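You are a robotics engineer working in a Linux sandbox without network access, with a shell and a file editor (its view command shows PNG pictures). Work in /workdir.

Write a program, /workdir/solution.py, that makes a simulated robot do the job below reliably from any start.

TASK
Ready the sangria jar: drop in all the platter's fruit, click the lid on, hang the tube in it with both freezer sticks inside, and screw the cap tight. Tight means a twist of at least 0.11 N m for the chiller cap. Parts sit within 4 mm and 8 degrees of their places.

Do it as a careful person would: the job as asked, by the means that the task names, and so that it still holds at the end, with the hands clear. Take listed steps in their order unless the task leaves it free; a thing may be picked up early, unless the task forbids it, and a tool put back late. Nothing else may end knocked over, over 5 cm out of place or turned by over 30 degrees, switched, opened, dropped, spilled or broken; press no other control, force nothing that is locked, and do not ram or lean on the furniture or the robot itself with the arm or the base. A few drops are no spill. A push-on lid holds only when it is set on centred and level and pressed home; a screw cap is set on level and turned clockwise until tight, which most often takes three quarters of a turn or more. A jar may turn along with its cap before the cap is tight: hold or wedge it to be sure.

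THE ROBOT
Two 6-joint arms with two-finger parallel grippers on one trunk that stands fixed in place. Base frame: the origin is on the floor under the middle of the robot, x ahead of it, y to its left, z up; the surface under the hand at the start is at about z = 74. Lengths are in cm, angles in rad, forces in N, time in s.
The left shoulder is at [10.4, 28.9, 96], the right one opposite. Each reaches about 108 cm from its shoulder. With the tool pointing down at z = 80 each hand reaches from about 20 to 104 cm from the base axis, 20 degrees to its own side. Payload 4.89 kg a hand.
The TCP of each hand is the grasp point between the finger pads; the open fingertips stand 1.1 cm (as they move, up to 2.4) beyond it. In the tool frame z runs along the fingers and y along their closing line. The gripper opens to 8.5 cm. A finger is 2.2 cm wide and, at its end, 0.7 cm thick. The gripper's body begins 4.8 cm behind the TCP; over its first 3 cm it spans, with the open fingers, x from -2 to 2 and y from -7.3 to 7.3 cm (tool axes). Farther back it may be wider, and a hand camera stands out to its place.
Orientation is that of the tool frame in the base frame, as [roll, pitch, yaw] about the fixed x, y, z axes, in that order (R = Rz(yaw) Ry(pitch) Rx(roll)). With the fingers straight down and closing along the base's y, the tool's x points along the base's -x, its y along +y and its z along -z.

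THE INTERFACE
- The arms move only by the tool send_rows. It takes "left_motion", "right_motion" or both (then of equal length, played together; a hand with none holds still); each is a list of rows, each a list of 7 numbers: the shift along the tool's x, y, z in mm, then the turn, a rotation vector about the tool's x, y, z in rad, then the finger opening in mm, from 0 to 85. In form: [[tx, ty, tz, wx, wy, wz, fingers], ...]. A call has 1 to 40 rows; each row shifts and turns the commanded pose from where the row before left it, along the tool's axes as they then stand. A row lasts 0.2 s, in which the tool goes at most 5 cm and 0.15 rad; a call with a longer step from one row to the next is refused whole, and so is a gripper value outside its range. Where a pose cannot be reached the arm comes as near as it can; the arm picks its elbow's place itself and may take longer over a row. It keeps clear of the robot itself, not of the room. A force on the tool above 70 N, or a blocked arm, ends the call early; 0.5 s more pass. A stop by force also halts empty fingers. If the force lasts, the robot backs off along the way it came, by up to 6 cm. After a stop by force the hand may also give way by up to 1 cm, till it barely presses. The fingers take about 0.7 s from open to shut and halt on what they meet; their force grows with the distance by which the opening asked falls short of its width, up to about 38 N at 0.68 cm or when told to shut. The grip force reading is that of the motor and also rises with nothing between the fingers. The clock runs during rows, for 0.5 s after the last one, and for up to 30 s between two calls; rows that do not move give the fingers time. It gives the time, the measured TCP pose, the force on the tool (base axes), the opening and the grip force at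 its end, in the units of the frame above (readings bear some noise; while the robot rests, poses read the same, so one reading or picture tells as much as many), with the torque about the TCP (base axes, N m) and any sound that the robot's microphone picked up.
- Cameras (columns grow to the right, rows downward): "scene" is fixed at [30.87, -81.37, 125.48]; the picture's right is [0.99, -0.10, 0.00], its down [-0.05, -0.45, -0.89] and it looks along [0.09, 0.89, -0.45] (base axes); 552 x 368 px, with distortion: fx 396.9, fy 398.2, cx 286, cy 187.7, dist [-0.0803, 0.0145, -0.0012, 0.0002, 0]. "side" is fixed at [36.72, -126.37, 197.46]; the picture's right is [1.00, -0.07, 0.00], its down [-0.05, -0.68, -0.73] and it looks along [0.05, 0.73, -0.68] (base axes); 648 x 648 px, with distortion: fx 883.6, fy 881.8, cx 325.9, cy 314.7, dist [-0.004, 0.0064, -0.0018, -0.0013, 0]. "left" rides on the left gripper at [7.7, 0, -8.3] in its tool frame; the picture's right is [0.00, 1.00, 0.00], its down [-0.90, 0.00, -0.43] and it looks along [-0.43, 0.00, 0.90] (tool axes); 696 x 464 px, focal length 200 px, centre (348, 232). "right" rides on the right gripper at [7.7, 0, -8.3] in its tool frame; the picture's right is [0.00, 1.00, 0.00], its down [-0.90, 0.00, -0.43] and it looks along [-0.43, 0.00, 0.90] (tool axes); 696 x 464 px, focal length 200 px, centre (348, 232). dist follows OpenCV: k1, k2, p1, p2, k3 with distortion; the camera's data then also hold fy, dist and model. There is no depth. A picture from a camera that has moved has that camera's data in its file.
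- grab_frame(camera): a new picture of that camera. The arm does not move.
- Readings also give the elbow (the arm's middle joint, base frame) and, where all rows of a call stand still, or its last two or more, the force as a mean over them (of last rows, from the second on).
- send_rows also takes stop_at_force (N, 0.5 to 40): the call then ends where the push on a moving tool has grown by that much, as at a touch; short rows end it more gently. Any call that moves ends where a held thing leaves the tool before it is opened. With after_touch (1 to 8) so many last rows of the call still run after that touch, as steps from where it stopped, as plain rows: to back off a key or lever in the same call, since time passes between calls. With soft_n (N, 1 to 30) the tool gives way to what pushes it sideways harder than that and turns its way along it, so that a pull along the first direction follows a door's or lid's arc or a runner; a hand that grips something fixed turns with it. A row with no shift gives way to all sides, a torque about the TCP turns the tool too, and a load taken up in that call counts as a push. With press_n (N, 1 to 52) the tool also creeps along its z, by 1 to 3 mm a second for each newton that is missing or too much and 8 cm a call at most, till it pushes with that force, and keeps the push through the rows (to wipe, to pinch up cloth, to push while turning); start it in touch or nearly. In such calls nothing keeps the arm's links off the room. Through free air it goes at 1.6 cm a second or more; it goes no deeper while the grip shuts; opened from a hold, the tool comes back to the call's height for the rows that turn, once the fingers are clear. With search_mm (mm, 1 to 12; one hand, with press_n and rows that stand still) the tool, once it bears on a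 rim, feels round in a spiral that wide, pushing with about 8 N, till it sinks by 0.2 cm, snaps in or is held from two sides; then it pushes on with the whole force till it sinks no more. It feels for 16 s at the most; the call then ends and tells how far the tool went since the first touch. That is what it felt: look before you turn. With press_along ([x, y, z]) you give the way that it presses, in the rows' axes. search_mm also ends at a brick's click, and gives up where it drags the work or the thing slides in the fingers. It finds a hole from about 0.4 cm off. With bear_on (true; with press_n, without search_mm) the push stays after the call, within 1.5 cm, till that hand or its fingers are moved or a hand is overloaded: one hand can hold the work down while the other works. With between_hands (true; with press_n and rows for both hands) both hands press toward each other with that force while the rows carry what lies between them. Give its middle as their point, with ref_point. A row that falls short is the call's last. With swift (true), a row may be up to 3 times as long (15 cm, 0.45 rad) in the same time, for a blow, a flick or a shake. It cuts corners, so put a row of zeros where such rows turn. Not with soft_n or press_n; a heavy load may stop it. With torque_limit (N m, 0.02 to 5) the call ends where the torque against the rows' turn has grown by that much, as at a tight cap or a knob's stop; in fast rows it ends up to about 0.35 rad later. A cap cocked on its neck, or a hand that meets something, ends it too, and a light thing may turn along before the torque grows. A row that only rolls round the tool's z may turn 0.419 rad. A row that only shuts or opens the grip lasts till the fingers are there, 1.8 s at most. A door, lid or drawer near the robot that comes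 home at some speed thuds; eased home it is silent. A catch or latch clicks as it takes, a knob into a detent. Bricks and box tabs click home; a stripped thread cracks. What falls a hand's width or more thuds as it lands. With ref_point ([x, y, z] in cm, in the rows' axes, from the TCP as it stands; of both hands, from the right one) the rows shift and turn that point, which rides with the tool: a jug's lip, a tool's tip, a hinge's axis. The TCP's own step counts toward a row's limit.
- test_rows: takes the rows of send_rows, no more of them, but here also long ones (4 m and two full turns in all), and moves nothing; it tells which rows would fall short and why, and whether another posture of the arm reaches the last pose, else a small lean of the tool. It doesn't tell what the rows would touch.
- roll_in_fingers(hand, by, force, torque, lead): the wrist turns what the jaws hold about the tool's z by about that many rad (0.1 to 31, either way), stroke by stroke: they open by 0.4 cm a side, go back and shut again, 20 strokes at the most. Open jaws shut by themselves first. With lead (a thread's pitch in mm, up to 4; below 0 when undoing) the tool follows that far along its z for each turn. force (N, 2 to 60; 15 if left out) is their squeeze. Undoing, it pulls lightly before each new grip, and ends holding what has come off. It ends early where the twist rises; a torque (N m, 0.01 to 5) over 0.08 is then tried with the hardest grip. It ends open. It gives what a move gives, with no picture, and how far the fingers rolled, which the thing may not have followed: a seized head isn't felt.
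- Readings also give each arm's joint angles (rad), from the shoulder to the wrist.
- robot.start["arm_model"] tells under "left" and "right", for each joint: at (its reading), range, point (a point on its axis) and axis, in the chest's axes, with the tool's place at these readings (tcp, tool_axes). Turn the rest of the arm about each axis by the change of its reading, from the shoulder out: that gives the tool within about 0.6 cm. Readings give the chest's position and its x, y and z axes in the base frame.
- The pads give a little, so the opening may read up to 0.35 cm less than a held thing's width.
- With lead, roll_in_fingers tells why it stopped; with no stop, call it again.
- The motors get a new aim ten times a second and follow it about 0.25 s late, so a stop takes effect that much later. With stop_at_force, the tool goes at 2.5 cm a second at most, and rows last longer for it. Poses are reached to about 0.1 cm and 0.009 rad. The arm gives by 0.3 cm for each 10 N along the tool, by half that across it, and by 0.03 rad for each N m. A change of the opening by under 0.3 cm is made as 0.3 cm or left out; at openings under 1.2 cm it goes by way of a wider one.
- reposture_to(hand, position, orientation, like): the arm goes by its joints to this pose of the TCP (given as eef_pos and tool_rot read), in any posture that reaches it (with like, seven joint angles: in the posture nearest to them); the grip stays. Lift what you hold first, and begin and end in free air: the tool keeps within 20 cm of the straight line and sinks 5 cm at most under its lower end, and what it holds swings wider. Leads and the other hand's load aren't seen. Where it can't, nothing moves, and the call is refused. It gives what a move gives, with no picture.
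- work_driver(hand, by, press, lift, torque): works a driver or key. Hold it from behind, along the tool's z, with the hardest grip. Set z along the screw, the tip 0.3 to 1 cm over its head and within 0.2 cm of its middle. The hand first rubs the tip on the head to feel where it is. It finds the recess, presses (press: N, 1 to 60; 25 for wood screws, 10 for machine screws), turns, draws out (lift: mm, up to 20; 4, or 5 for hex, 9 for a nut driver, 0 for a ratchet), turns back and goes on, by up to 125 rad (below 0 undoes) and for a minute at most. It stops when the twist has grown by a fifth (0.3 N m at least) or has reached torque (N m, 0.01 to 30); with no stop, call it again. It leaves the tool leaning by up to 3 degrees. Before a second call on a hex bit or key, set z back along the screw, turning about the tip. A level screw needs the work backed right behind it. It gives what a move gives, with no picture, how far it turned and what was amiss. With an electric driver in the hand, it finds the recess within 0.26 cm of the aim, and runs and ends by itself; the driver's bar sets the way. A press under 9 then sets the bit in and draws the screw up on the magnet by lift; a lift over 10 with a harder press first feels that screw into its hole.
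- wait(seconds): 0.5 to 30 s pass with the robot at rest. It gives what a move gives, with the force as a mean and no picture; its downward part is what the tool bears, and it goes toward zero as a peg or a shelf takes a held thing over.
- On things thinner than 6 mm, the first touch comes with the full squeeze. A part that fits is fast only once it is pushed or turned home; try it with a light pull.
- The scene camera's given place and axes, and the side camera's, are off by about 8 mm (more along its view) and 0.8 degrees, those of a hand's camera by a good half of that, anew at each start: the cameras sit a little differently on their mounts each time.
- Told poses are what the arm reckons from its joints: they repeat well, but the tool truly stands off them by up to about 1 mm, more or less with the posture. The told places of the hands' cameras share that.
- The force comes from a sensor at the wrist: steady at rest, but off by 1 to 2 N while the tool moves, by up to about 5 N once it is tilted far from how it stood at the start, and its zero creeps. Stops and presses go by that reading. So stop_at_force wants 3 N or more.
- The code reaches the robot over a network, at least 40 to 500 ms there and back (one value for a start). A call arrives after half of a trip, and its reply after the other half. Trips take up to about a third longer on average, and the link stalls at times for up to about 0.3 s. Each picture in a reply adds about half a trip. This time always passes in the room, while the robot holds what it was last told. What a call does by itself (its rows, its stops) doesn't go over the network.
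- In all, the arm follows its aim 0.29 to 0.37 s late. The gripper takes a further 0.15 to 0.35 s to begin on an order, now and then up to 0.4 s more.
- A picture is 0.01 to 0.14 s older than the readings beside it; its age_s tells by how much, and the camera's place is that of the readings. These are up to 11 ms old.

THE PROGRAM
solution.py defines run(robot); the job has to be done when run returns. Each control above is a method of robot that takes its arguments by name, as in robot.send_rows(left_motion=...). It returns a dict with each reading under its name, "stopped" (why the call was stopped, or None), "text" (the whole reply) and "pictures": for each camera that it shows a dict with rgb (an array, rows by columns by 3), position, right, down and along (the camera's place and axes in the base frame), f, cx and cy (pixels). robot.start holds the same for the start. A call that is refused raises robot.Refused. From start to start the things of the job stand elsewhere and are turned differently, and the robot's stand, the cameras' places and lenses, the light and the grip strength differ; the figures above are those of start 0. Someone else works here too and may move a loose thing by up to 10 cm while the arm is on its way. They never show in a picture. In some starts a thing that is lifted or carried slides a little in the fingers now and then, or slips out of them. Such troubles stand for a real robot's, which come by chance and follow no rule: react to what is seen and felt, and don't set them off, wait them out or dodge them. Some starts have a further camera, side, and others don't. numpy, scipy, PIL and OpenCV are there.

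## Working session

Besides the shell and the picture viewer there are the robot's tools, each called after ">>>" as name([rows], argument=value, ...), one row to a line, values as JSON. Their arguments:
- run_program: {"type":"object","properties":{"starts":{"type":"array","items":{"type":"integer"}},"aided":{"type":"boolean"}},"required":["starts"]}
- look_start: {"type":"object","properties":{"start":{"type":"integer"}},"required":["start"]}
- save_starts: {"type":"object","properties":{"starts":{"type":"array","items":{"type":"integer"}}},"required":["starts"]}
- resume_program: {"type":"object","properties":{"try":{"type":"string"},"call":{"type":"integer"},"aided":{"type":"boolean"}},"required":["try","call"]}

Start 0 reads:
time: 0.0
left_eef_pos: [55.03, 44.1, 105.29]
left_tool_rot: [-3.142, 0.0, 3.14]
left_wrist_force: [0.0, 0.0, 0.0]
left_moment: [0.0, 0.0, 0.0]
left_width: 8.51
left_finger_force: 0.1
left_joint angles: [-0.321, -0.023, 0.0, 1.824, 1.801, 1.571, -0.321]
left_elbow: [5.3, 40.99, 138.49]
right_eef_pos: [62.87, -9.54, 103.43]
right_tool_rot: [3.141, -0.002, -3.142]
right_wrist_force: [0.0, 0.0, 0.0]
right_moment: [0.0, 0.0, 0.0]
right_width: 8.51
right_finger_force: 0.0
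right_joint angles: [0.312, 0.379, 0.0, 1.393, 1.772, 1.571, 0.312]
right_elbow: [20.69, -36.5, 135.51]
chest position: [-0.01, 0.01, 96.01]
chest axes: [[1.0, -0.0004, 0.0], [0.0004, 1.0, 0.0], [0.0, 0.0, 1.0]]
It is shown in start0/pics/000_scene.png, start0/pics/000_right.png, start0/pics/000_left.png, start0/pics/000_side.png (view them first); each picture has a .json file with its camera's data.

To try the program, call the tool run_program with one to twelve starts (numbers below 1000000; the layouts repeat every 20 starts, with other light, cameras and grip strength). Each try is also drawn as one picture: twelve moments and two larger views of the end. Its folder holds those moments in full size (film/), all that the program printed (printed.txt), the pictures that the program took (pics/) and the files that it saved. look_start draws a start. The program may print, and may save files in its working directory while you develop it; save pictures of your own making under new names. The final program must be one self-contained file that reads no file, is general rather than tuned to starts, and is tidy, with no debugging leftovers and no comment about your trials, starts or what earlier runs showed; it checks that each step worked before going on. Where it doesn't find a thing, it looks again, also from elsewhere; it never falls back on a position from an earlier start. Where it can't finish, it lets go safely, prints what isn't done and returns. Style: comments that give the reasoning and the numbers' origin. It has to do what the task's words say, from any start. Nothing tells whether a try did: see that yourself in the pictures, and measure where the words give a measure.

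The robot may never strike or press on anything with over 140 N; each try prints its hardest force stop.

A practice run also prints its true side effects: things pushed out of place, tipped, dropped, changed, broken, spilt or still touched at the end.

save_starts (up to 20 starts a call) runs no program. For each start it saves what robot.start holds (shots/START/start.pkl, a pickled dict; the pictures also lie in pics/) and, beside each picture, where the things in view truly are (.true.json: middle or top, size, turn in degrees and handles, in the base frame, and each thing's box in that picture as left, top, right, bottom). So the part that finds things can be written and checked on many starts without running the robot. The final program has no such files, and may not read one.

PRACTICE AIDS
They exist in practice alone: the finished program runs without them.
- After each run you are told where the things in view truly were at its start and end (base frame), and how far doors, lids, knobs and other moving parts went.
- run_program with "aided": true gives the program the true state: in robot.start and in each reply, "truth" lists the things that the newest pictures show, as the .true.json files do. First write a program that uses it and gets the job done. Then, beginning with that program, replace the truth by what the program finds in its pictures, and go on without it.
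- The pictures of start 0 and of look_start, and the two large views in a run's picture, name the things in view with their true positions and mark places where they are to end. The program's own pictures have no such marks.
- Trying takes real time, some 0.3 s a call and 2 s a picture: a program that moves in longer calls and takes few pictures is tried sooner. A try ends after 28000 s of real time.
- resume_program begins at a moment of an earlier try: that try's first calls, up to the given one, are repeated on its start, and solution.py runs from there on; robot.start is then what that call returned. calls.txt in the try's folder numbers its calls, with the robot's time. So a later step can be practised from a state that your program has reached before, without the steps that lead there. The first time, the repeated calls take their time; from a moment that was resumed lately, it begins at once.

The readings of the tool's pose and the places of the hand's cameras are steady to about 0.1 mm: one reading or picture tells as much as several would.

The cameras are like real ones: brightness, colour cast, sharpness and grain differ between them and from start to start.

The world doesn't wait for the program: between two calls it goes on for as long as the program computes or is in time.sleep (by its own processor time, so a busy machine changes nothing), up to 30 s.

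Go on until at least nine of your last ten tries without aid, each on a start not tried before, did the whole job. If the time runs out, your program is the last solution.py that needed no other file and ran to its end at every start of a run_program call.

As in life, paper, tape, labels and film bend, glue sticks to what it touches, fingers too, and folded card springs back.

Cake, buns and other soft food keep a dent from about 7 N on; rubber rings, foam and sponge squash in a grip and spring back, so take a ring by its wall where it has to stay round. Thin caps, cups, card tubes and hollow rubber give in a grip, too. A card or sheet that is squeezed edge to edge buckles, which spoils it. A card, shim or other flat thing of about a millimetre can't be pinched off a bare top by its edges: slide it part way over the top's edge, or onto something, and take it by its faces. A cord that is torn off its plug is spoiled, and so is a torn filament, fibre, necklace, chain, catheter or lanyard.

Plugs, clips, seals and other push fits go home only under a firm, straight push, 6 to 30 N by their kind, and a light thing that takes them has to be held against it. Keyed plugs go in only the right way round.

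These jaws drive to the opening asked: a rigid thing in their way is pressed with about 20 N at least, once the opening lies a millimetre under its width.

```bash
cd /workdir; ls -laR . | head -60; cat start0/pics/*.json | head -200; nproc; python3 -c "import cv2, scipy, numpy; print(cv2.__version__, scipy.__version__, numpy.__version__)"; python3 --version
```

```text
.:
total 16
drwxr-xr-x  4 agent agent 4096 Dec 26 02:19 .
drwxr-xr-x 22 root  root  4096 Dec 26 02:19 ..
drwxr-xr-x  2 agent agent 4096 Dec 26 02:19 pics
drwxr-xr-x  3 agent agent 4096 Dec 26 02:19 start0

./pics:
total 8
drwxr-xr-x 2 agent agent 4096 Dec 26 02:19 .
drwxr-xr-x 4 agent agent 4096 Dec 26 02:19 ..

./start0:
total 12
drwxr-xr-x 3 agent agent 4096 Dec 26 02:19 .
drwxr-xr-x 4 agent agent 4096 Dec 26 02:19 ..
drwxr-xr-x 2 agent agent 4096 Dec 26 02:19 pics

./start0/pics:
total 1728
drwxr-xr-x 2 agent agent   4096 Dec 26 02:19 .
drwxr-xr-x 3 agent agent   4096 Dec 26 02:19 ..
-rw-r--r-- 1 agent agent    191 Jan  1  1970 000_left.json
-rw-r--r-- 1 agent agent 397645 Jan  1  1970 000_left.png
-rw-r--r-- 1 agent agent    193 Jan  1  1970 000_right.json
-rw-r--r-- 1 agent agent 489292 Jan  1  1970 000_right.png
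-rw-r--r-- 1 agent agent    275 Jan  1  1970 000_scene.json
-rw-r--r-- 1 agent agent 246455 Jan  1  1970 000_scene.png
-rw-r--r-- 1 agent agent    276 Jan  1  1970 000_side.json
-rw-r--r-- 1 agent agent 599350 Jan  1  1970 000_side.png
{"position": [47.44, 44.19, 113.59], "right": [0.0017, 1.0, -0.0], "down": [0.9027, -0.0015, 0.4304], "along": [0.4304, -0.0008, -0.9027], "f": 199.9, "cx": 348.0, "cy": 232.0, "age_s": 0.13}{"position": [55.18, -9.63, 111.64], "right": [0.0007, 1.0, 0.0013], "down": [0.9029, -0.0012, 0.4299], "along": [0.4299, 0.0009, -0.9029], "f": 199.9, "cx": 348.0, "cy": 232.0, "age_s": 0.102}{"position": [30.87, -81.37, 125.48], "right": [0.9945, -0.1047, 0.0], "down": [-0.047, -0.4466, -0.8935], "along": [0.0936, 0.8886, -0.4491], "f": 396.9, "cx": 286.0, "cy": 187.7, "fy": 398.2, "dist": [-0.0803, 0.0145, -0.0012, 0.0002, 0], "model": "radial", "age_s": 0.134}{"position": [36.72, -126.37, 197.46], "right": [0.9974, -0.0727, 0.0], "down": [-0.0495, -0.6795, -0.732], "along": [0.0532, 0.7301, -0.6813], "f": 883.6, "cx": 325.9, "cy": 314.7, "fy": 881.8, "dist": [-0.004, 0.0064, -0.0018, -0.0013, 0], "model": "radial", "age_s": 0.118}2
4.12.0 1.16.1 2.3.5
Python 3.13.15
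```

View /workdir/start0/pics/000_scene.png

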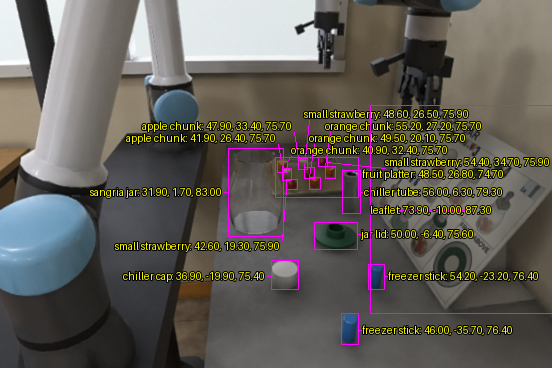

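View /workdir/start0/pics/000_right.png

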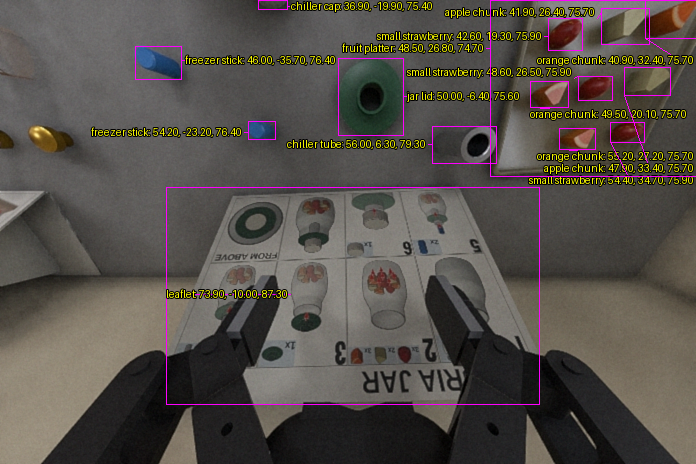

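View /workdir/start0/pics/000_left.png

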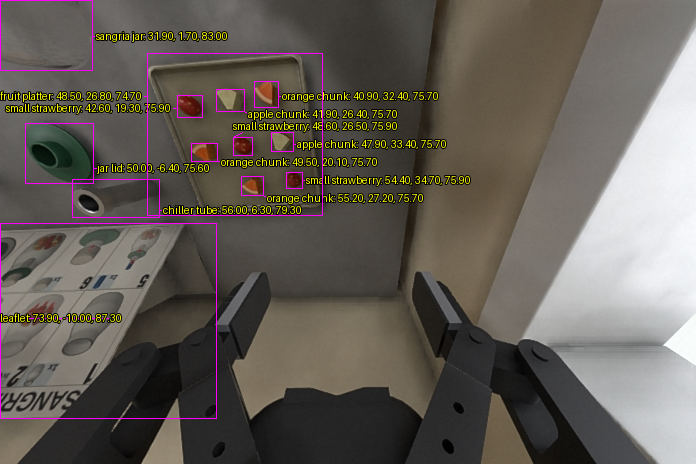

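View /workdir/start0/pics/000_side.png

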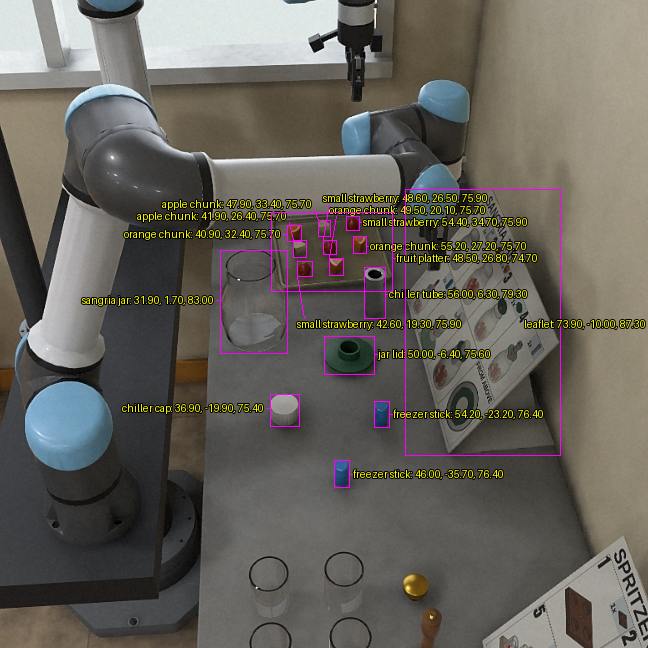

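>>> save_starts(starts=[0,1,2,3,4,5,6,7,8,9,10,11,12,13,14,15,16,17,18,19])

```text
shots/0: start.pkl, pics/000_scene.true.json, pics/000_right.true.json, pics/000_left.true.json, pics/000_side.true.json
shots/1: start.pkl, pics/000_scene.true.json, pics/000_right.true.json, pics/000_left.true.json, pics/000_side.true.json
shots/2: start.pkl, pics/000_scene.true.json, pics/000_right.true.json, pics/000_left.true.json, pics/000_side.true.json
shots/3: start.pkl, pics/000_scene.true.json, pics/000_right.true.json, pics/000_left.true.json, pics/000_side.true.json
shots/4: start.pkl, pics/000_scene.true.json, pics/000_right.true.json, pics/000_left.true.json, pics/000_side.true.json
shots/5: start.pkl, pics/000_scene.true.json, pics/000_right.true.json, pics/000_left.true.json, pics/000_side.true.json
shots/6: start.pkl, pics/000_scene.true.json, pics/000_right.true.json, pics/000_left.true.json, pics/000_side.true.json
shots/7: start.pkl, pics/000_scene.true.json, pics/000_right.true.json, pics/000_left.true.json, pics/000_side.true.json
shots/8: start.pkl, pics/000_scene.true.json, pics/000_right.true.json, pics/000_left.true.json, pics/000_side.true.json
shots/9: start.pkl, pics/000_scene.true.json, pics/000_right.true.json, pics/000_left.true.json, pics/000_side.true.json
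shots/10: start.pkl, pics/000_scene.true.json, pics/000_right.true.json, pics/000_left.true.json, pics/000_side.true.json
shots/11: start.pkl, pics/000_scene.true.json, pics/000_right.true.json, pics/000_left.true.json, pics/000_side.true.json
shots/12: start.pkl, pics/000_scene.true.json, pics/000_right.true.json, pics/000_left.true.json, pics/000_side.true.json
shots/13: start.pkl, pics/000_scene.true.json, pics/000_right.true.json, pics/000_left.true.json, pics/000_side.true.json
shots/14: start.pkl, pics/000_scene.true.json, pics/000_right.true.json, pics/000_left.true.json, pics/000_side.true.json
shots/15: start.pkl, pics/000_scene.true.json, pics/000_right.true.json, pics/000_left.true.json, pics/000_side.true.json
shots/16: start.pkl, pics/000_scene.true.json, pics/000_right.true.json, pics/000_left.true.json, pics/000_side.true.json
shots/17: start.pkl, pics/000_scene.true.json, pics/000_right.true.json, pics/000_left.true.json, pics/000_side.true.json
shots/18: start.pkl, pics/000_scene.true.json, pics/000_right.true.json, pics/000_left.true.json, pics/000_side.true.json
shots/19: start.pkl, pics/000_scene.true.json, pics/000_right.true.json, pics/000_left.true.json, pics/000_side.true.json
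```

```bash
cd /workdir; ls shots/0/pics; cat shots/0/pics/000_scene.true.json; echo; python3 -c "
import pickle
s=pickle.load(open('shots/0/start.pkl','rb'))
for k,v in s.items():
    if k=='pictures':
        for c,p in v.items(): print(c,{a:(b if a!='rgb' else b.shape) for a,b in p.items()})
    else: print(k,':',v)
"
```

```text
000_left.json
000_left.png
000_left.true.json
000_right.json
000_right.png
000_right.true.json
000_scene.json
000_scene.png
000_scene.true.json
000_side.json
000_side.png
000_side.true.json
{"time_s": 0.0, "things": [{"name": "sangria jar", "centre": [31.9, 1.7, 83.0], "size": [13.1, 13.1, 18.0], "yaw": 153.0, "tilt": 0, "foot_top_z": [74.0, 92.0], "box": [228, 148, 283, 236]}, {"name": "orange chunk", "centre": [40.9, 32.4, 75.7], "size": [3.2, 2.7, 2.5], "yaw": -129.0, "tilt": 0, "foot_top_z": [74.5, 77.0], "box": [277, 161, 287, 172]}, {"name": "orange chunk", "centre": [49.5, 20.1, 75.7], "size": [3.2, 2.7, 2.5], "yaw": 113.0, "tilt": 0, "foot_top_z": [74.5, 77.0], "box": [309, 177, 320, 189]}, {"name": "orange chunk", "centre": [55.2, 27.2, 75.7], "size": [3.2, 2.7, 2.5], "yaw": -118.0, "tilt": 0, "foot_top_z": [74.5, 77.0], "box": [325, 166, 335, 178]}, {"name": "apple chunk", "centre": [41.9, 26.4, 75.7], "size": [3.2, 2.7, 2.5], "yaw": 89.0, "tilt": 0, "foot_top_z": [74.5, 77.0], "box": [282, 168, 291, 180]}, {"name": "apple chunk", "centre": [47.9, 33.4, 75.7], "size": [3.2, 2.7, 2.5], "yaw": 72.0, "tilt": 0, "foot_top_z": [74.5, 77.0], "box": [298, 158, 307, 169]}, {"name": "small strawberry", "centre": [42.6, 19.3, 75.9], "size": [3.0, 3.0, 2.8], "yaw": -159.0, "tilt": 0, "foot_top_z": [74.5, 77.3], "box": [286, 179, 297, 189]}, {"name": "small strawberry", "centre": [48.6, 26.5, 75.9], "size": [3.0, 3.0, 2.8], "yaw": -89.0, "tilt":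 0, "foot_top_z": [74.5, 77.3], "box": [304, 167, 314, 178]}, {"name": "small strawberry", "centre": [54.4, 34.7, 75.9], "size": [3.0, 3.0, 2.8], "yaw": 50.0, "tilt": 0, "foot_top_z": [74.5, 77.3], "box": [318, 157, 327, 166]}, {"name": "chiller tube", "centre": [56.0, 6.3, 79.3], "size": [4.2, 4.2, 10.6], "yaw": 94.0, "tilt": 0, "foot_top_z": [74.0, 84.6], "box": [342, 170, 360, 213]}, {"name": "freezer stick", "centre": [54.2, -23.2, 76.4], "size": [2.4, 2.4, 4.8], "yaw": 46.0, "tilt": 0, "foot_top_z": [74.0, 78.8], "box": [368, 264, 384, 289]}, {"name": "freezer stick", "centre": [46.0, -35.7, 76.4], "size": [2.4, 2.4, 4.8], "yaw": 155.0, "tilt": 0, "foot_top_z": [74.0, 78.8], "box": [341, 313, 358, 344]}, {"name": "jar lid", "centre": [50.0, -6.4, 75.6], "size": [9.8, 9.8, 3.2], "yaw": 155.0, "tilt": 0, "foot_top_z": [74.0, 77.2], "box": [314, 222, 357, 249]}, {"name": "chiller cap", "centre": [36.9, -19.9, 75.4], "size": [5.3, 5.3, 2.9], "yaw": 132.0, "tilt": 0, "foot_top_z": [74.0, 76.9], "box": [271, 260, 298, 289]}, {"name": "leaflet", "centre": [73.9, -10.0, 87.3], "size": [42.0, 19.3, 26.5], "yaw": -88.0, "tilt": 0, "foot_top_z": [74.0, 100.5], "box": [370, 105, 563, 313]}, {"name": "fruit platter", "centre": [48.5, 26.8, 74.7], "size": [24.0, 24.0, 1.4], "yaw": -86.0, "tilt": 0, "foot_top_z": [74.0, 75.4], "box": [275, 157, 358, 197]}]}
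stopped : None
text : time: 0.0
left_eef_pos: [55.03, 44.1, 105.29]
left_tool_rot: [-3.142, 0.0, 3.14]
left_wrist_force: [0.0, 0.0, 0.0]
left_moment: [0.0, 0.0, 0.0]
left_width: 8.51
left_finger_force: 0.1
left_joint angles: [-0.321, -0.023, 0.0, 1.824, 1.801, 1.571, -0.321]
left_elbow: [5.3, 40.99, 138.49]
right_eef_pos: [62.87, -9.54, 103.43]
right_tool_rot: [3.141, -0.002, -3.142]
right_wrist_force: [0.0, 0.0, 0.0]
right_moment: [0.0, 0.0, 0.0]
right_width: 8.51
right_finger_force: 0.0
right_joint angles: [0.312, 0.379, 0.0, 1.393, 1.772, 1.571, 0.312]
right_elbow: [20.69, -36.5, 135.51]
chest position: [-0.01, 0.01, 96.01]
chest axes: [[1.0, -0.0004, 0.0], [0.0004, 1.0, 0.0], [0.0, 0.0, 1.0]]
time : 0.0
left_eef_pos : [55.03, 44.1, 105.29]
left_tool_rot : [-3.142, 0.0, 3.14]
left_wrist_force : [0.0, 0.0, 0.0]
left_moment : [0.0, 0.0, 0.0]
left_width : 8.51
left_finger_force : 0.1
left_joint angles : [-0.321, -0.023, 0.0, 1.824, 1.801, 1.571, -0.321]
left_elbow : [5.3, 40.99, 138.49]
right_eef_pos : [62.87, -9.54, 103.43]
right_tool_rot : [3.141, -0.002, -3.142]
right_wrist_force : [0.0, 0.0, 0.0]
right_moment : [0.0, 0.0, 0.0]
right_width : 8.51
right_finger_force : 0.0
right_joint angles : [0.312, 0.379, 0.0, 1.393, 1.772, 1.571, 0.312]
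right_elbow : [20.69, -36.5, 135.51]
chest position : [-0.01, 0.01, 96.01]
chest axes : [[1.0, -0.0004, 0.0], [0.0004, 1.0, 0.0], [0.0, 0.0, 1.0]]
scene {'position': array([ 30.87, -81.37, 125.48]), 'right': array([ 0.9945, -0.1047,  0.    ]), 'down': array([-0.047 , -0.4466, -0.8935]), 'along': array([ 0.0936,  0.8886, -0.4491]), 'f': 396.9, 'cx': 286.0, 'cy': 187.7, 'fy': 398.2, 'dist': array([-0.0803,  0.0145, -0.0012,  0.0002,  0.    ]), 'model': 'radial', 'age_s': 0.134, 'rgb': (368, 552, 3)}
right {'position': array([ 55.18,  -9.63, 111.64]), 'right': array([7.0e-04, 1.0e+00, 1.3e-03]), 'down': array([ 0.9029, -0.0012,  0.4299]), 'along': array([ 4.299e-01,  9.000e-04, -9.029e-01]), 'f': 199.9, 'cx': 348.0, 'cy': 232.0, 'age_s': 0.102, 'rgb': (464, 696, 3)}
left {'position': array([ 47.44,  44.19, 113.59]), 'right': array([ 0.0017,  1.    , -0.    ]), 'down': array([ 0.9027, -0.0015,  0.4304]), 'along': array([ 4.304e-01, -8.000e-04, -9.027e-01]), 'f': 199.9, 'cx': 348.0, 'cy': 232.0, 'age_s': 0.13, 'rgb': (464, 696, 3)}
side {'position': array([  36.72, -126.37,  197.46]), 'right': array([ 0.9974, -0.0727,  0.    ]), 'down': array([-0.0495, -0.6795, -0.732 ]), 'along': array([ 0.0532,  0.7301, -0.6813]), 'f': 883.6, 'cx': 325.9, 'cy': 314.7, 'fy': 881.8, 'dist': array([-0.004 ,  0.0064, -0.0018, -0.0013,  0.    ]), 'model': 'radial', 'age_s': 0.118, 'rgb': (648, 648, 3)}
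arm_model : {'left': {'at': [-0.32044, -0.02234, 0.0, 1.82439, 1.8017, 1.57045, -0.32166], 'range': [[-2.96706, 2.96706], [-1.65806, 1.95477], [0.0, 0.0], [0.03491, 2.86234], [-1.15192, 4.76475], [-2.96706, 2.96706], [-3.05433, 3.05433]], 'point': [[6.0, 42.0, 0.0], [10.35, 28.9, 0.0], [10.35, 28.9, 0.0], [5.32, 41.04, 42.49], [41.54, 53.05, 33.5], [45.54, 41.0, 33.5], [55.02, 44.14, 23.49]], 'axis': [[0.0, 0.0, -1.0], [-0.3149, 0.9491, 0.0], [0.0, 0.0, 0.0], [-0.3149, 0.9491, 0.0], [0.3149, -0.9491, 0.0], [0.9491, 0.3149, -0.0006], [0.0004, 0.0005, 1.0]], 'slides': [False, False, False, False, False, False, False], 'tcp': [55.02, 44.14, 9.29], 'tool_axes': [[-1.0, 0.0013, 0.0004], [0.0013, 1.0, -0.0005], [-0.0004, -0.0005, -1.0]]}, 'right': {'at': [0.31259, 0.37856, 0.0, 1.39365, 1.77151, 1.56992, 0.31259], 'range': [[-2.96706, 2.96706], [-1.65806, 1.95477], [0.0, 0.0], [0.03491, 2.86234], [-1.15192, 4.76475], [-2.96706, 2.96706], [-3.05433, 3.05433]], 'point': [[6.0, -42.0, 0.0], [1.76, -28.87, 0.0], [1.76, -28.87, 0.0], [20.73, -36.5, 39.49], [57.28, -24.69, 31.65], [53.37, -12.61, 31.65], [62.88, -9.53, 21.64]], 'axis': [[0.0, 0.0, 1.0], [-0.3075, 0.9515, 0.0], [0.0, 0.0, 0.0], [-0.3075, 0.9515, 0.0], [0.3075, -0.9515, 0.0], [-0.9515, -0.3075, 0.0007], [-0.0009, 0.0006, -1.0]], 'slides': [False, False, False, False, False, False, False], 'tcp': [62.86, -9.52, 7.44], 'tool_axes': [[-1.0, -0.0001, 0.0009], [-0.0001, 1.0, 0.0006], [-0.0009, 0.0006, -1.0]]}}
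```

```bash
cd /workdir; mkdir -p dev; cat > dev/truth.py <<'E'
import json,glob,pickle
def truth(s):
    out={}
    for f in glob.glob(f'/workdir/shots/{s}/pics/000_*.true.json'):
        for t in json.load(open(f))['things']:
            out[(t['name'],tuple(t['centre']))]=t
    return sorted(out.values(),key=lambda t:t['name'])
def start(s): return pickle.load(open(f'/workdir/shots/{s}/start.pkl','rb'))
E
cd dev; python3 -c "
from truth import *
for s in range(20):
    st=start(s)
    print('==',s,list(st['pictures']),st['left_eef_pos'],st['left_tool_rot'],st['right_eef_pos'],st['right_tool_rot'],st['chest position'],st['chest axes'][0], st['pictures']['scene']['position'],st['pictures']['left']['f'],st['pictures']['left']['rgb'].shape)
    T=truth(s)
    for t in T:
        if 'chunk' in t['name'] or 'straw' in t['name']: continue
        print('   ',t['name'],t['centre'],t['size'],t['yaw'],t['foot_top_z'])
    from collections import Counter
    print('   ',Counter((t['name'],tuple(t['size'])) for t in T if 'chunk' in t['name'] or 'straw' in t['name']))
"
```

```text
== 0 ['scene', 'right', 'left', 'side'] [55.03, 44.1, 105.29] [-3.142, 0.0, 3.14] [62.87, -9.54, 103.43] [3.141, -0.002, -3.142] [-0.01, 0.01, 96.01] [1.0, -0.0004, 0.0] [ 30.87 -81.37 125.48] 199.9 (464, 696, 3)
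    chiller cap [36.9, -19.9, 75.4] [5.3, 5.3, 2.9] 132.0 [74.0, 76.9]
    chiller tube [56.0, 6.3, 79.3] [4.2, 4.2, 10.6] 94.0 [74.0, 84.6]
    freezer stick [54.2, -23.2, 76.4] [2.4, 2.4, 4.8] 46.0 [74.0, 78.8]
    freezer stick [46.0, -35.7, 76.4] [2.4, 2.4, 4.8] 155.0 [74.0, 78.8]
    fruit platter [48.5, 26.8, 74.7] [24.0, 24.0, 1.4] -86.0 [74.0, 75.4]
    jar lid [50.0, -6.4, 75.6] [9.8, 9.8, 3.2] 155.0 [74.0, 77.2]
    leaflet [73.9, -10.0, 87.3] [42.0, 19.3, 26.5] -88.0 [74.0, 100.5]
    sangria jar [31.9, 1.7, 83.0] [13.1, 13.1, 18.0] 153.0 [74.0, 92.0]
    Counter({('orange chunk', (3.2, 2.7, 2.5)): 3, ('small strawberry', (3.0, 3.0, 2.8)): 3, ('apple chunk', (3.2, 2.7, 2.5)): 2})
== 1 ['scene', 'right', 'left', 'side'] [55.21, 41.11, 107.78] [3.141, -0.002, 3.142] [60.34, -9.06, 105.74] [3.142, -0.002, 3.14] [-0.0, -0.0, 96.0] [1.0, -0.0004, 0.0] [  8.96 -68.68 122.61] 199.9 (464, 696, 3)
    chiller cap [62.7, -27.7, 75.4] [5.3, 5.3, 2.9] -42.0 [74.0, 76.9]
    chiller tube [43.5, 15.4, 79.3] [4.2, 4.2, 10.6] -69.0 [74.0, 84.6]
    freezer stick [61.7, 9.7, 76.4] [2.4, 2.4, 4.8] 13.0 [74.0, 78.8]
    freezer stick [47.3, -19.1, 76.4] [2.4, 2.4, 4.8] 180.0 [74.0, 78.8]
    fruit platter [51.6, 32.3, 74.7] [24.0, 24.0, 1.4] -88.0 [74.0, 75.4]
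    jar lid [41.4, 2.2, 75.6] [9.8, 9.8, 3.2] 155.0 [74.0, 77.2]
    leaflet [83.5, 8.2, 87.3] [42.0, 19.3, 26.5] -91.0 [74.0, 100.5]
    sangria jar [58.3, -6.3, 83.0] [13.1, 13.1, 18.0] 7.0 [74.0, 92.0]
    Counter({('orange chunk', (3.2, 2.7, 2.5)): 3, ('small strawberry', (3.0, 3.0, 2.8)): 3, ('apple chunk', (3.2, 2.7, 2.5)): 2})
== 2 ['scene', 'right', 'left', 'side'] [63.93, 30.15, 108.96] [-3.14, 0.0, 3.142] [55.22, -24.46, 111.1] [3.142, 0.0, 3.141] [0.01, -0.01, 96.01] [1.0, -0.0004, 0.0] [ 65.76 -77.83 120.46] 199.9 (464, 696, 3)
    chiller cap [56.5, -7.1, 75.4] [5.3, 5.3, 2.9] -14.0 [74.0, 76.9]
    chiller tube [27.5, -28.0, 79.3] [4.2, 4.2, 10.6] -45.0 [74.0, 84.6]
    freezer stick [57.4, -30.2, 76.4] [2.4, 2.4, 4.8] -67.0 [74.0, 78.8]
    freezer stick [45.0, -28.3, 76.4] [2.4, 2.4, 4.8] 112.0 [74.0, 78.8]
    fruit platter [42.3, 24.1, 74.7] [24.0, 24.0, 1.4] -97.0 [74.0, 75.4]
    jar lid [41.9, -16.6, 75.6] [9.8, 9.8, 3.2] -94.0 [74.0, 77.2]
    leaflet [73.7, -3.7, 87.3] [42.0, 19.3, 26.5] -93.0 [74.0, 100.5]
    sangria jar [38.0, 1.0, 83.0] [13.1, 13.1, 18.0] 166.0 [74.0, 92.0]
    Counter({('orange chunk', (3.2, 2.7, 2.5)): 3, ('small strawberry', (3.0, 3.0, 2.8)): 3, ('apple chunk', (3.2, 2.7, 2.5)): 2})
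== 3 ['scene', 'right', 'left', 'side'] [50.01, 25.32, 112.58] [-3.141, 0.0, 3.142] [54.05, -15.04, 104.46] [3.14, 0.002, 3.14] [-0.0, -0.0, 96.01] [1.0, -0.0004, 0.0] [ 23.29 -71.51 128.19] 199.9 (464, 696, 3)
    chiller cap [38.1, -26.7, 75.4] [5.3, 5.3, 2.9] 0.0 [74.0, 76.9]
    chiller tube [53.4, -20.0, 79.3] [4.2, 4.2, 10.6] 143.0 [74.0, 84.6]
    freezer stick [33.4, 0.0, 76.4] [2.4, 2.4, 4.8] 70.0 [74.0, 78.8]
    freezer stick [46.1, -27.4, 76.4] [2.4, 2.4, 4.8] 126.0 [74.0, 78.8]
    fruit platter [40.2, 25.8, 74.7] [24.0, 24.0, 1.4] -104.0 [74.0, 75.4]
    jar lid [31.9, -10.5, 75.6] [9.8, 9.8, 3.2] -20.0 [74.0, 77.2]
    leaflet [73.1, 0.6, 87.3] [42.0, 19.3, 26.5] -86.0 [74.0, 100.5]
    sangria jar [49.8, -0.6, 83.0] [13.1, 13.1, 18.0] -109.0 [74.0, 92.0]
    Counter({('orange chunk', (3.2, 2.7, 2.5)): 3, ('small strawberry', (3.0, 3.0, 2.8)): 3, ('apple chunk', (3.2, 2.7, 2.5)): 2})
== 4 ['scene', 'right', 'left', 'side'] [58.09, 36.64, 106.32] [-3.138, 0.003, -3.14] [54.49, -13.37, 111.55] [-3.141, 0.002, 3.14] [-0.01, 0.01, 96.01] [1.0, 0.0, 0.0] [ 22.51 -85.04 112.77] 199.9 (464, 696, 3)
    chiller cap [40.6, -22.5, 75.4] [5.3, 5.3, 2.9] 70.0 [74.0, 76.9]
    chiller tube [36.9, 5.5, 79.3] [4.2, 4.2, 10.6] 7.0 [74.0, 84.6]
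    freezer stick [50.8, -20.8, 76.4] [2.4, 2.4, 4.8] 109.0 [74.0, 78.8]
    freezer stick [59.6, -31.3, 76.4] [2.4, 2.4, 4.8] 32.0 [74.0, 78.8]
    fruit platter [58.6, 33.2, 74.7] [24.0, 24.0, 1.4] -88.0 [74.0, 75.4]
    jar lid [38.9, -8.3, 75.6] [9.8, 9.8, 3.2] 92.0 [74.0, 77.2]
    leaflet [79.3, -12.7, 87.3] [42.0, 19.3, 26.5] -89.0 [74.0, 100.5]
    sangria jar [55.1, -7.1, 83.0] [13.1, 13.1, 18.0] 50.0 [74.0, 92.0]
    Counter({('orange chunk', (3.2, 2.7, 2.5)): 3, ('small strawberry', (3.0, 3.0, 2.8)): 3, ('apple chunk', (3.2, 2.7, 2.5)): 2})
== 5 ['scene', 'right', 'left', 'side'] [55.3, 34.9, 112.66] [3.141, 0.0, 3.14] [47.21, -4.55, 112.03] [3.141, 0.0, -3.141] [0.0, -0.01, 96.0] [1.0, -0.0004, 0.0] [ -5.3  -63.23 125.06] 199.9 (464, 696, 3)
    chiller cap [57.2, -8.1, 75.4] [5.3, 5.3, 2.9] -72.0 [74.0, 76.9]
    chiller tube [41.4, -17.6, 79.3] [4.2, 4.2, 10.6] 9.0 [74.0, 84.6]
    freezer stick [28.5, -8.7, 76.4] [2.4, 2.4, 4.8] 157.0 [74.0, 78.8]
    freezer stick [33.7, -31.6, 76.4] [2.4, 2.4, 4.8] -22.0 [74.0, 78.8]
    fruit platter [45.2, 33.0, 74.7] [24.0, 24.0, 1.4] -67.0 [74.0, 75.4]
    jar lid [31.4, 5.3, 75.6] [9.8, 9.8, 3.2] -161.0 [74.0, 77.2]
    leaflet [74.3, -5.4, 87.3] [42.0, 19.3, 26.5] -89.0 [74.0, 100.5]
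    sangria jar [46.3, 6.4, 83.0] [13.1, 13.1, 18.0] 179.0 [74.0, 92.0]
    Counter({('orange chunk', (3.2, 2.7, 2.5)): 3, ('small strawberry', (3.0, 3.0, 2.8)): 3, ('apple chunk', (3.2, 2.7, 2.5)): 2})
== 6 ['scene', 'right', 'left', 'side'] [56.31, 21.8, 108.66] [-3.139, 0.002, -3.14] [67.83, -27.9, 104.06] [3.141, 0.0, -3.141] [-0.01, -0.01, 96.0] [1.0, -0.0004, 0.0] [   2.88 -108.61  136.52] 199.9 (464, 696, 3)
    chiller cap [46.0, -21.7, 75.4] [5.3, 5.3, 2.9] -119.0 [74.0, 76.9]
    chiller tube [64.2, -0.1, 79.3] [4.2, 4.2, 10.6] 123.0 [74.0, 84.6]
    freezer stick [65.1, -6.3, 76.4] [2.4, 2.4, 4.8] 124.0 [74.0, 78.8]
    freezer stick [36.8, 5.4, 76.4] [2.4, 2.4, 4.8] -108.0 [74.0, 78.8]
    fruit platter [51.0, 23.5, 74.7] [24.0, 24.0, 1.4] -105.0 [74.0, 75.4]
    jar lid [61.2, -32.1, 75.6] [9.8, 9.8, 3.2] 80.0 [74.0, 77.2]
    leaflet [78.9, -9.0, 87.3] [42.0, 19.3, 26.5] -90.0 [74.0, 100.5]
    sangria jar [50.3, -4.3, 83.0] [13.1, 13.1, 18.0] -121.0 [74.0, 92.0]
    Counter({('orange chunk', (3.2, 2.7, 2.5)): 3, ('small strawberry', (3.0, 3.0, 2.8)): 3, ('apple chunk', (3.2, 2.7, 2.5)): 2})
== 7 ['scene', 'right', 'left', 'side'] [53.58, 34.92, 109.76] [-3.14, 0.0, 3.142] [52.5, -19.64, 112.69] [3.137, 0.0, 3.133] [-0.0, 0.01, 95.99] [1.0, -0.0004, 0.0] [-13.82 -90.06 144.46] 199.9 (464, 696, 3)
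    chiller cap [45.0, -23.0, 75.4] [5.3, 5.3, 2.9] -104.0 [74.0, 76.9]
    chiller tube [65.6, -31.3, 79.3] [4.2, 4.2, 10.6] 179.0 [74.0, 84.6]
    freezer stick [56.3, -15.3, 76.4] [2.4, 2.4, 4.8] -153.0 [74.0, 78.8]
    freezer stick [69.3, 3.1, 76.4] [2.4, 2.4, 4.8] -118.0 [74.0, 78.8]
    fruit platter [56.7, 32.5, 74.7] [24.0, 24.0, 1.4] -100.0 [74.0, 75.4]
    jar lid [39.7, 4.2, 75.6] [9.8, 9.8, 3.2] -3.0 [74.0, 77.2]
    leaflet [83.6, -11.0, 87.3] [42.0, 19.3, 26.5] -91.0 [74.0, 100.5]
    sangria jar [55.2, 5.7, 83.0] [13.1, 13.1, 18.0] 115.0 [74.0, 92.0]
    Counter({('orange chunk', (3.2, 2.7, 2.5)): 3, ('small strawberry', (3.0, 3.0, 2.8)): 3, ('apple chunk', (3.2, 2.7, 2.5)): 2})
== 8 ['scene', 'right', 'left', 'side'] [49.15, 26.98, 110.5] [-3.142, 0.002, 3.14] [53.83, -15.77, 113.0] [-3.141, 0.002, -3.142] [-0.01, -0.0, 96.01] [1.0, 0.0, 0.0] [  16.43 -102.68  143.42] 199.9 (464, 696, 3)
    chiller cap [35.2, -24.1, 75.4] [5.3, 5.3, 2.9] 61.0 [74.0, 76.9]
    chiller tube [34.5, -0.8, 79.3] [4.2, 4.2, 10.6] 114.0 [74.0, 84.6]
    freezer stick [45.1, -22.1, 76.4] [2.4, 2.4, 4.8] 52.0 [74.0, 78.8]
    freezer stick [40.8, 1.7, 76.4] [2.4, 2.4, 4.8] 38.0 [74.0, 78.8]
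    fruit platter [43.7, 33.2, 74.7] [24.0, 24.0, 1.4] -94.0 [74.0, 75.4]
    jar lid [39.4, -12.1, 75.6] [9.8, 9.8, 3.2] -80.0 [74.0, 77.2]
    leaflet [78.9, -4.0, 87.3] [42.0, 19.3, 26.5] -90.0 [74.0, 100.5]
    sangria jar [57.3, 5.1, 83.0] [13.1, 13.1, 18.0] -125.0 [74.0, 92.0]
    Counter({('orange chunk', (3.2, 2.7, 2.5)): 3, ('small strawberry', (3.0, 3.0, 2.8)): 3, ('apple chunk', (3.2, 2.7, 2.5)): 2})
== 9 ['scene', 'right', 'left', 'side'] [53.08, 17.81, 114.2] [3.141, 0.002, 3.14] [59.92, -30.37, 105.84] [3.141, 0.0, -3.142] [-0.01, -0.0, 96.0] [1.0, -0.0004, 0.0] [ 28.84 -80.82 130.18] 199.9 (464, 696, 3)
    chiller cap [55.7, -1.6, 75.4] [5.3, 5.3, 2.9] -93.0 [74.0, 76.9]
    chiller tube [65.2, -13.9, 79.3] [4.2, 4.2, 10.6] -112.0 [74.0, 84.6]
    freezer stick [36.6, -30.5, 76.4] [2.4, 2.4, 4.8] 105.0 [74.0, 78.8]
    freezer stick [56.4, 5.4, 76.4] [2.4, 2.4, 4.8] -21.0 [74.0, 78.8]
    jar lid [59.1, -29.9, 75.6] [9.8, 9.8, 3.2] 123.0 [74.0, 77.2]
    leaflet [82.5, -18.2, 87.3] [42.0, 19.3, 26.5] -95.0 [74.0, 100.5]
    sangria jar [40.2, -13.2, 83.0] [13.1, 13.1, 18.0] -114.0 [74.0, 92.0]
    spritzer glass [54.5, -57.5, 78.2] [5.8, 5.8, 8.5] -90.0 [74.0, 82.5]
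    Counter({('orange chunk', (3.2, 2.7, 2.5)): 3, ('small strawberry', (3.0, 3.0, 2.8)): 3, ('apple chunk', (3.2, 2.7, 2.5)): 2})
== 10 ['scene', 'right', 'left', 'side'] [70.05, 32.27, 103.6] [-3.141, 0.0, 3.14] [61.37, -22.74, 109.57] [-3.141, 0.0, 3.14] [-0.02, 0.0, 95.99] [1.0, -0.0004, 0.0] [  0.42 -68.4  112.48] 199.9 (464, 696, 3)
    chiller cap [38.6, -1.8, 75.4] [5.3, 5.3, 2.9] -3.0 [74.0, 76.9]
    chiller tube [57.3, -29.6, 79.3] [4.2, 4.2, 10.6] -67.0 [74.0, 84.6]
    freezer stick [38.4, -7.8, 76.4] [2.4, 2.4, 4.8] 115.0 [74.0, 78.8]
    freezer stick [43.7, -32.2, 76.4] [2.4, 2.4, 4.8] 100.0 [74.0, 78.8]
    fruit platter [54.0, 28.9, 74.7] [24.0, 24.0, 1.4] -78.0 [74.0, 75.4]
    jar lid [41.2, -20.2, 75.6] [9.8, 9.8, 3.2] 157.0 [74.0, 77.2]
    leaflet [78.2, -10.7, 87.3] [42.0, 19.3, 26.5] -93.0 [74.0, 100.5]
    sangria jar [49.8, -4.8, 83.0] [13.1, 13.1, 18.0] 177.0 [74.0, 92.0]
    Counter({('orange chunk', (3.2, 2.7, 2.5)): 3, ('small strawberry', (3.0, 3.0, 2.8)): 3, ('apple chunk', (3.2, 2.7, 2.5)): 2})
== 11 ['scene', 'right', 'left', 'side'] [56.53, 29.88, 109.42] [3.141, 0.0, -3.142] [65.97, -30.25, 104.55] [-3.141, 0.0, -3.142] [-0.01, -0.01, 95.99] [1.0, -0.0004, 0.0] [  16.45 -110.07  133.14] 199.9 (464, 696, 3)
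    chiller cap [79.6, -17.3, 75.4] [5.3, 5.3, 2.9] 104.0 [74.0, 76.9]
    chiller tube [52.5, -27.7, 79.3] [4.2, 4.2, 10.6] -156.0 [74.0, 84.6]
    freezer stick [53.0, -19.1, 76.4] [2.4, 2.4, 4.8] -2.0 [74.0, 78.8]
    freezer stick [85.0, -32.3, 76.4] [2.4, 2.4, 4.8] 95.0 [74.0, 78.8]
    jar lid [55.4, -7.6, 75.6] [9.8, 9.8, 3.2] 37.0 [74.0, 77.2]
    sangria jar [72.4, 0.4, 83.0] [13.1, 13.1, 18.0] -113.0 [74.0, 92.0]
    spritzer glass [69.5, -52.5, 78.2] [5.8, 5.8, 8.5] -90.0 [74.0, 82.5]
    spritzer glass [58.5, -52.5, 78.2] [5.8, 5.8, 8.5] -90.0 [74.0, 82.5]
    Counter({('orange chunk', (3.2, 2.7, 2.5)): 3, ('small strawberry', (3.0, 3.0, 2.8)): 3, ('apple chunk', (3.2, 2.7, 2.5)): 2})
== 12 ['scene', 'right', 'left', 'side'] [51.87, 21.27, 103.63] [3.142, 0.0, -3.141] [67.87, -30.27, 105.97] [3.14, -0.002, 3.141] [-0.03, -0.01, 95.99] [1.0, -0.0004, 0.0] [  8.36   4.2  181.22] 199.9 (464, 696, 3)
    chiller cap [30.3, 2.1, 75.4] [5.3, 5.3, 2.9] 100.0 [74.0, 76.9]
    chiller tube [32.1, -23.0, 79.3] [4.2, 4.2, 10.6] 50.0 [74.0, 84.6]
    freezer stick [56.5, 0.1, 76.4] [2.4, 2.4, 4.8] -176.0 [74.0, 78.8]
    freezer stick [33.2, -14.2, 76.4] [2.4, 2.4, 4.8] 110.0 [74.0, 78.8]
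    fruit platter [42.9, 26.7, 74.7] [24.0, 24.0, 1.4] -77.0 [74.0, 75.4]
    jar lid [45.0, -20.2, 75.6] [9.8, 9.8, 3.2] -53.0 [74.0, 77.2]
    leaflet [72.7, -14.9, 87.3] [42.0, 19.3, 26.5] -94.0 [74.0, 100.5]
    sangria jar [43.3, 1.8, 83.0] [13.1, 13.1, 18.0] -70.0 [74.0, 92.0]
    Counter({('orange chunk', (3.2, 2.7, 2.5)): 3, ('small strawberry', (3.0, 3.0, 2.8)): 3, ('apple chunk', (3.2, 2.7, 2.5)): 2})
== 13 ['scene', 'right', 'left', 'side'] [56.08, 23.76, 111.52] [-3.141, 0.0, 3.141] [51.57, -22.03, 114.28] [-3.142, 0.0, 3.14] [0.01, 0.02, 95.99] [1.0, -0.0004, 0.0] [  7.91 -70.19 125.5 ] 199.9 (464, 696, 3)
    chiller cap [37.7, 9.9, 75.4] [5.3, 5.3, 2.9] -102.0 [74.0, 76.9]
    chiller tube [50.4, -28.5, 79.3] [4.2, 4.2, 10.6] 149.0 [74.0, 84.6]
    freezer stick [36.2, -15.8, 76.4] [2.4, 2.4, 4.8] 127.0 [74.0, 78.8]
    freezer stick [58.4, -27.9, 76.4] [2.4, 2.4, 4.8] 33.0 [74.0, 78.8]
    fruit platter [62.2, 32.1, 74.7] [24.0, 24.0, 1.4] -90.0 [74.0, 75.4]
    jar lid [34.6, -3.7, 75.6] [9.8, 9.8, 3.2] -72.0 [74.0, 77.2]
    leaflet [77.4, -8.2, 87.3] [42.0, 19.3, 26.5] -92.0 [74.0, 100.5]
    sangria jar [54.1, 0.6, 83.0] [13.1, 13.1, 18.0] -43.0 [74.0, 92.0]
    Counter({('orange chunk', (3.2, 2.7, 2.5)): 3, ('small strawberry', (3.0, 3.0, 2.8)): 3, ('apple chunk', (3.2, 2.7, 2.5)): 2})
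== 14 ['scene', 'right', 'left', 'side'] [56.79, 46.97, 111.8] [3.141, 0.0, 3.141] [59.37, -10.72, 106.93] [-3.142, -0.002, 3.142] [0.02, -0.02, 96.01] [1.0, -0.0004, 0.0] [ 17.18 -66.13 128.89] 199.9 (464, 696, 3)
    chiller cap [35.5, -16.4, 75.4] [5.3, 5.3, 2.9] -17.0 [74.0, 76.9]
    chiller tube [55.2, -19.4, 79.3] [4.2, 4.2, 10.6] 69.0 [74.0, 84.6]
    freezer stick [28.7, 23.8, 76.4] [2.4, 2.4, 4.8] -96.0 [74.0, 78.8]
    freezer stick [28.6, -23.1, 76.4] [2.4, 2.4, 4.8] 45.0 [74.0, 78.8]
    fruit platter [46.8, 38.1, 74.7] [24.0, 24.0, 1.4] -83.0 [74.0, 75.4]
    jar lid [38.2, -3.4, 75.6] [9.8, 9.8, 3.2] 52.0 [74.0, 77.2]
    leaflet [72.7, -6.0, 87.3] [42.0, 19.3, 26.5] -89.0 [74.0, 100.5]
    sangria jar [49.3, 13.3, 83.0] [13.1, 13.1, 18.0] 86.0 [74.0, 92.0]
    Counter({('orange chunk', (3.2, 2.7, 2.5)): 3, ('small strawberry', (3.0, 3.0, 2.8)): 3, ('apple chunk', (3.2, 2.7, 2.5)): 2})
== 15 ['scene', 'right', 'left', 'side'] [53.59, 16.47, 105.43] [3.141, 0.0, 3.141] [50.71, -23.81, 111.58] [3.14, 0.0, 3.14] [0.0, -0.01, 95.99] [1.0, -0.0004, 0.0] [  -3.83 -110.67  144.26] 199.9 (464, 696, 3)
    chiller cap [38.2, -37.6, 75.4] [5.3, 5.3, 2.9] 91.0 [74.0, 76.9]
    chiller tube [48.3, -33.5, 79.3] [4.2, 4.2, 10.6] -22.0 [74.0, 84.6]
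    freezer stick [42.3, -15.8, 76.4] [2.4, 2.4, 4.8] 41.0 [74.0, 78.8]
    freezer stick [45.6, -25.6, 76.4] [2.4, 2.4, 4.8] -78.0 [74.0, 78.8]
    fruit platter [40.0, 22.5, 74.7] [24.0, 24.0, 1.4] -98.0 [74.0, 75.4]
    jar lid [30.3, -11.8, 75.6] [9.8, 9.8, 3.2] -171.0 [74.0, 77.2]
    leaflet [71.2, -18.5, 87.3] [42.0, 19.3, 26.5] -82.0 [74.0, 100.5]
    sangria jar [44.2, -5.2, 83.0] [13.1, 13.1, 18.0] -179.0 [74.0, 92.0]
    Counter({('orange chunk', (3.2, 2.7, 2.5)): 3, ('small strawberry', (3.0, 3.0, 2.8)): 3, ('apple chunk', (3.2, 2.7, 2.5)): 2})
== 16 ['scene', 'right', 'left', 'side'] [66.71, 39.0, 103.64] [3.142, 0.0, -3.141] [58.05, -15.42, 112.62] [-3.141, 0.0, 3.141] [0.0, 0.0, 96.0] [1.0, -0.0004, 0.0] [ 27.62 -85.82 116.74] 199.9 (464, 696, 3)
    chiller cap [49.1, -25.6, 75.4] [5.3, 5.3, 2.9] -11.0 [74.0, 76.9]
    chiller tube [30.5, -6.5, 79.3] [4.2, 4.2, 10.6] -151.0 [74.0, 84.6]
    freezer stick [28.6, -31.3, 76.4] [2.4, 2.4, 4.8] -73.0 [74.0, 78.8]
    freezer stick [33.5, -29.6, 76.4] [2.4, 2.4, 4.8] 108.0 [74.0, 78.8]
    fruit platter [39.8, 24.9, 74.7] [24.0, 24.0, 1.4] -94.0 [74.0, 75.4]
    jar lid [37.6, -18.1, 75.6] [9.8, 9.8, 3.2] -167.0 [74.0, 77.2]
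    leaflet [74.6, -6.6, 87.3] [42.0, 19.3, 26.5] -89.0 [74.0, 100.5]
    sangria jar [52.9, 1.1, 83.0] [13.1, 13.1, 18.0] 116.0 [74.0, 92.0]
    Counter({('orange chunk', (3.2, 2.7, 2.5)): 3, ('small strawberry', (3.0, 3.0, 2.8)): 3, ('apple chunk', (3.2, 2.7, 2.5)): 2})
== 17 ['scene', 'right', 'left', 'side'] [53.42, 34.46, 104.81] [-3.141, 0.0, -3.142] [55.19, -9.6, 111.96] [-3.139, 0.0, -3.14] [0.01, -0.0, 96.0] [1.0, 0.0, 0.0] [ 25.63 -68.53 129.85] 199.9 (464, 696, 3)
    chiller cap [55.0, -21.0, 75.4] [5.3, 5.3, 2.9] 63.0 [74.0, 76.9]
    chiller tube [41.2, -18.1, 79.3] [4.2, 4.2, 10.6] -91.0 [74.0, 84.6]
    freezer stick [54.3, -7.4, 76.4] [2.4, 2.4, 4.8] -87.0 [74.0, 78.8]
    freezer stick [48.6, -6.3, 76.4] [2.4, 2.4, 4.8] -133.0 [74.0, 78.8]
    fruit platter [39.6, 37.6, 74.7] [24.0, 24.0, 1.4] -99.0 [74.0, 75.4]
    jar lid [35.7, -6.8, 75.6] [9.8, 9.8, 3.2] -91.0 [74.0, 77.2]
    leaflet [73.2, 9.3, 87.3] [42.0, 19.3, 26.5] -89.0 [74.0, 100.5]
    sangria jar [39.3, 9.9, 83.0] [13.1, 13.1, 18.0] 65.0 [74.0, 92.0]
    Counter({('orange chunk', (3.2, 2.7, 2.5)): 3, ('small strawberry', (3.0, 3.0, 2.8)): 3, ('apple chunk', (3.2, 2.7, 2.5)): 2})
== 18 ['scene', 'right', 'left', 'side'] [50.06, 37.96, 104.31] [3.141, 0.0, -3.142] [63.66, -11.77, 103.55] [-3.14, 0.0, -3.141] [0.01, 0.02, 96.0] [1.0, -0.0004, 0.0] [ 20.96 -79.47 117.33] 199.9 (464, 696, 3)
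    chiller cap [30.5, -23.7, 75.4] [5.3, 5.3, 2.9] 57.0 [74.0, 76.9]
    chiller tube [33.2, 9.6, 79.3] [4.2, 4.2, 10.6] -122.0 [74.0, 84.6]
    freezer stick [46.5, -17.8, 76.4] [2.4, 2.4, 4.8] 51.0 [74.0, 78.8]
    freezer stick [59.9, -21.0, 76.4] [2.4, 2.4, 4.8] 6.0 [74.0, 78.8]
    fruit platter [46.5, 27.8, 74.7] [24.0, 24.0, 1.4] -99.0 [74.0, 75.4]
    jar lid [33.6, -8.2, 75.6] [9.8, 9.8, 3.2] 130.0 [74.0, 77.2]
    leaflet [73.9, -10.4, 87.3] [42.0, 19.3, 26.5] -90.0 [74.0, 100.5]
    sangria jar [50.8, 3.8, 83.0] [13.1, 13.1, 18.0] -77.0 [74.0, 92.0]
    Counter({('orange chunk', (3.2, 2.7, 2.5)): 3, ('small strawberry', (3.0, 3.0, 2.8)): 3, ('apple chunk', (3.2, 2.7, 2.5)): 2})
== 19 ['scene', 'right', 'left', 'side'] [56.6, 47.34, 108.64] [3.141, 0.0, -3.141] [55.98, -2.55, 106.29] [3.14, 0.0, 3.14] [0.01, 0.0, 96.0] [1.0, -0.0004, 0.0] [ 16.39 -68.55 111.94] 199.9 (464, 696, 3)
    chiller cap [47.6, -10.0, 75.4] [5.3, 5.3, 2.9] 36.0 [74.0, 76.9]
    chiller tube [60.5, 26.7, 79.3] [4.2, 4.2, 10.6] 37.0 [74.0, 84.6]
    freezer stick [46.2, -18.8, 76.4] [2.4, 2.4, 4.8] -85.0 [74.0, 78.8]
    freezer stick [58.3, -10.8, 76.4] [2.4, 2.4, 4.8] -165.0 [74.0, 78.8]
    fruit platter [42.1, 35.5, 74.7] [24.0, 24.0, 1.4] -92.0 [74.0, 75.4]
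    jar lid [33.8, -3.1, 75.6] [9.8, 9.8, 3.2] -77.0 [74.0, 77.2]
    leaflet [72.3, -0.6, 87.3] [42.0, 19.3, 26.5] -90.0 [74.0, 100.5]
    sangria jar [51.3, 4.7, 83.0] [13.1, 13.1, 18.0] 140.0 [74.0, 92.0]
    Counter({('orange chunk', (3.2, 2.7, 2.5)): 3, ('small strawberry', (3.0, 3.0, 2.8)): 3, ('apple chunk', (3.2, 2.7, 2.5)): 2})
```

```bash
cd /workdir/dev; cat > mont.py <<'E'
import cv2,numpy as np
def montage(ims,cols,size=None,labels=None):
    if size is None: size=(ims[0].shape[1],ims[0].shape[0])
    out=[]
    for i,im in enumerate(ims):
        im=cv2.resize(im,size,interpolation=cv2.INTER_AREA if size[0]<im.shape[1] else cv2.INTER_CUBIC).copy()
        if im.ndim==2: im=cv2.cvtColor(im,cv2.COLOR_GRAY2BGR)
        if labels: cv2.putText(im,str(labels[i]),(4,16),0,0.55,(0,255,255),2)
        out.append(im)
    while len(out)%cols: out.append(np.zeros_like(out[0]))
    return np.vstack([np.hstack(out[i:i+cols]) for i in range(0,len(out),cols)])
E
python3 -c "
from truth import *; from mont import *
S=[start(s) for s in range(20)]
for c,sz in (('scene',(480,320)),('right',(480,320)),('left',(480,320)),('side',(400,400))):
    cv2.imwrite(f'm_{c}.png',montage([s['pictures'][c]['rgb'][...,::-1] for s in S],4 if c!='side' else 5,sz,list(range(20))))
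"
```

```text
(no output)
```

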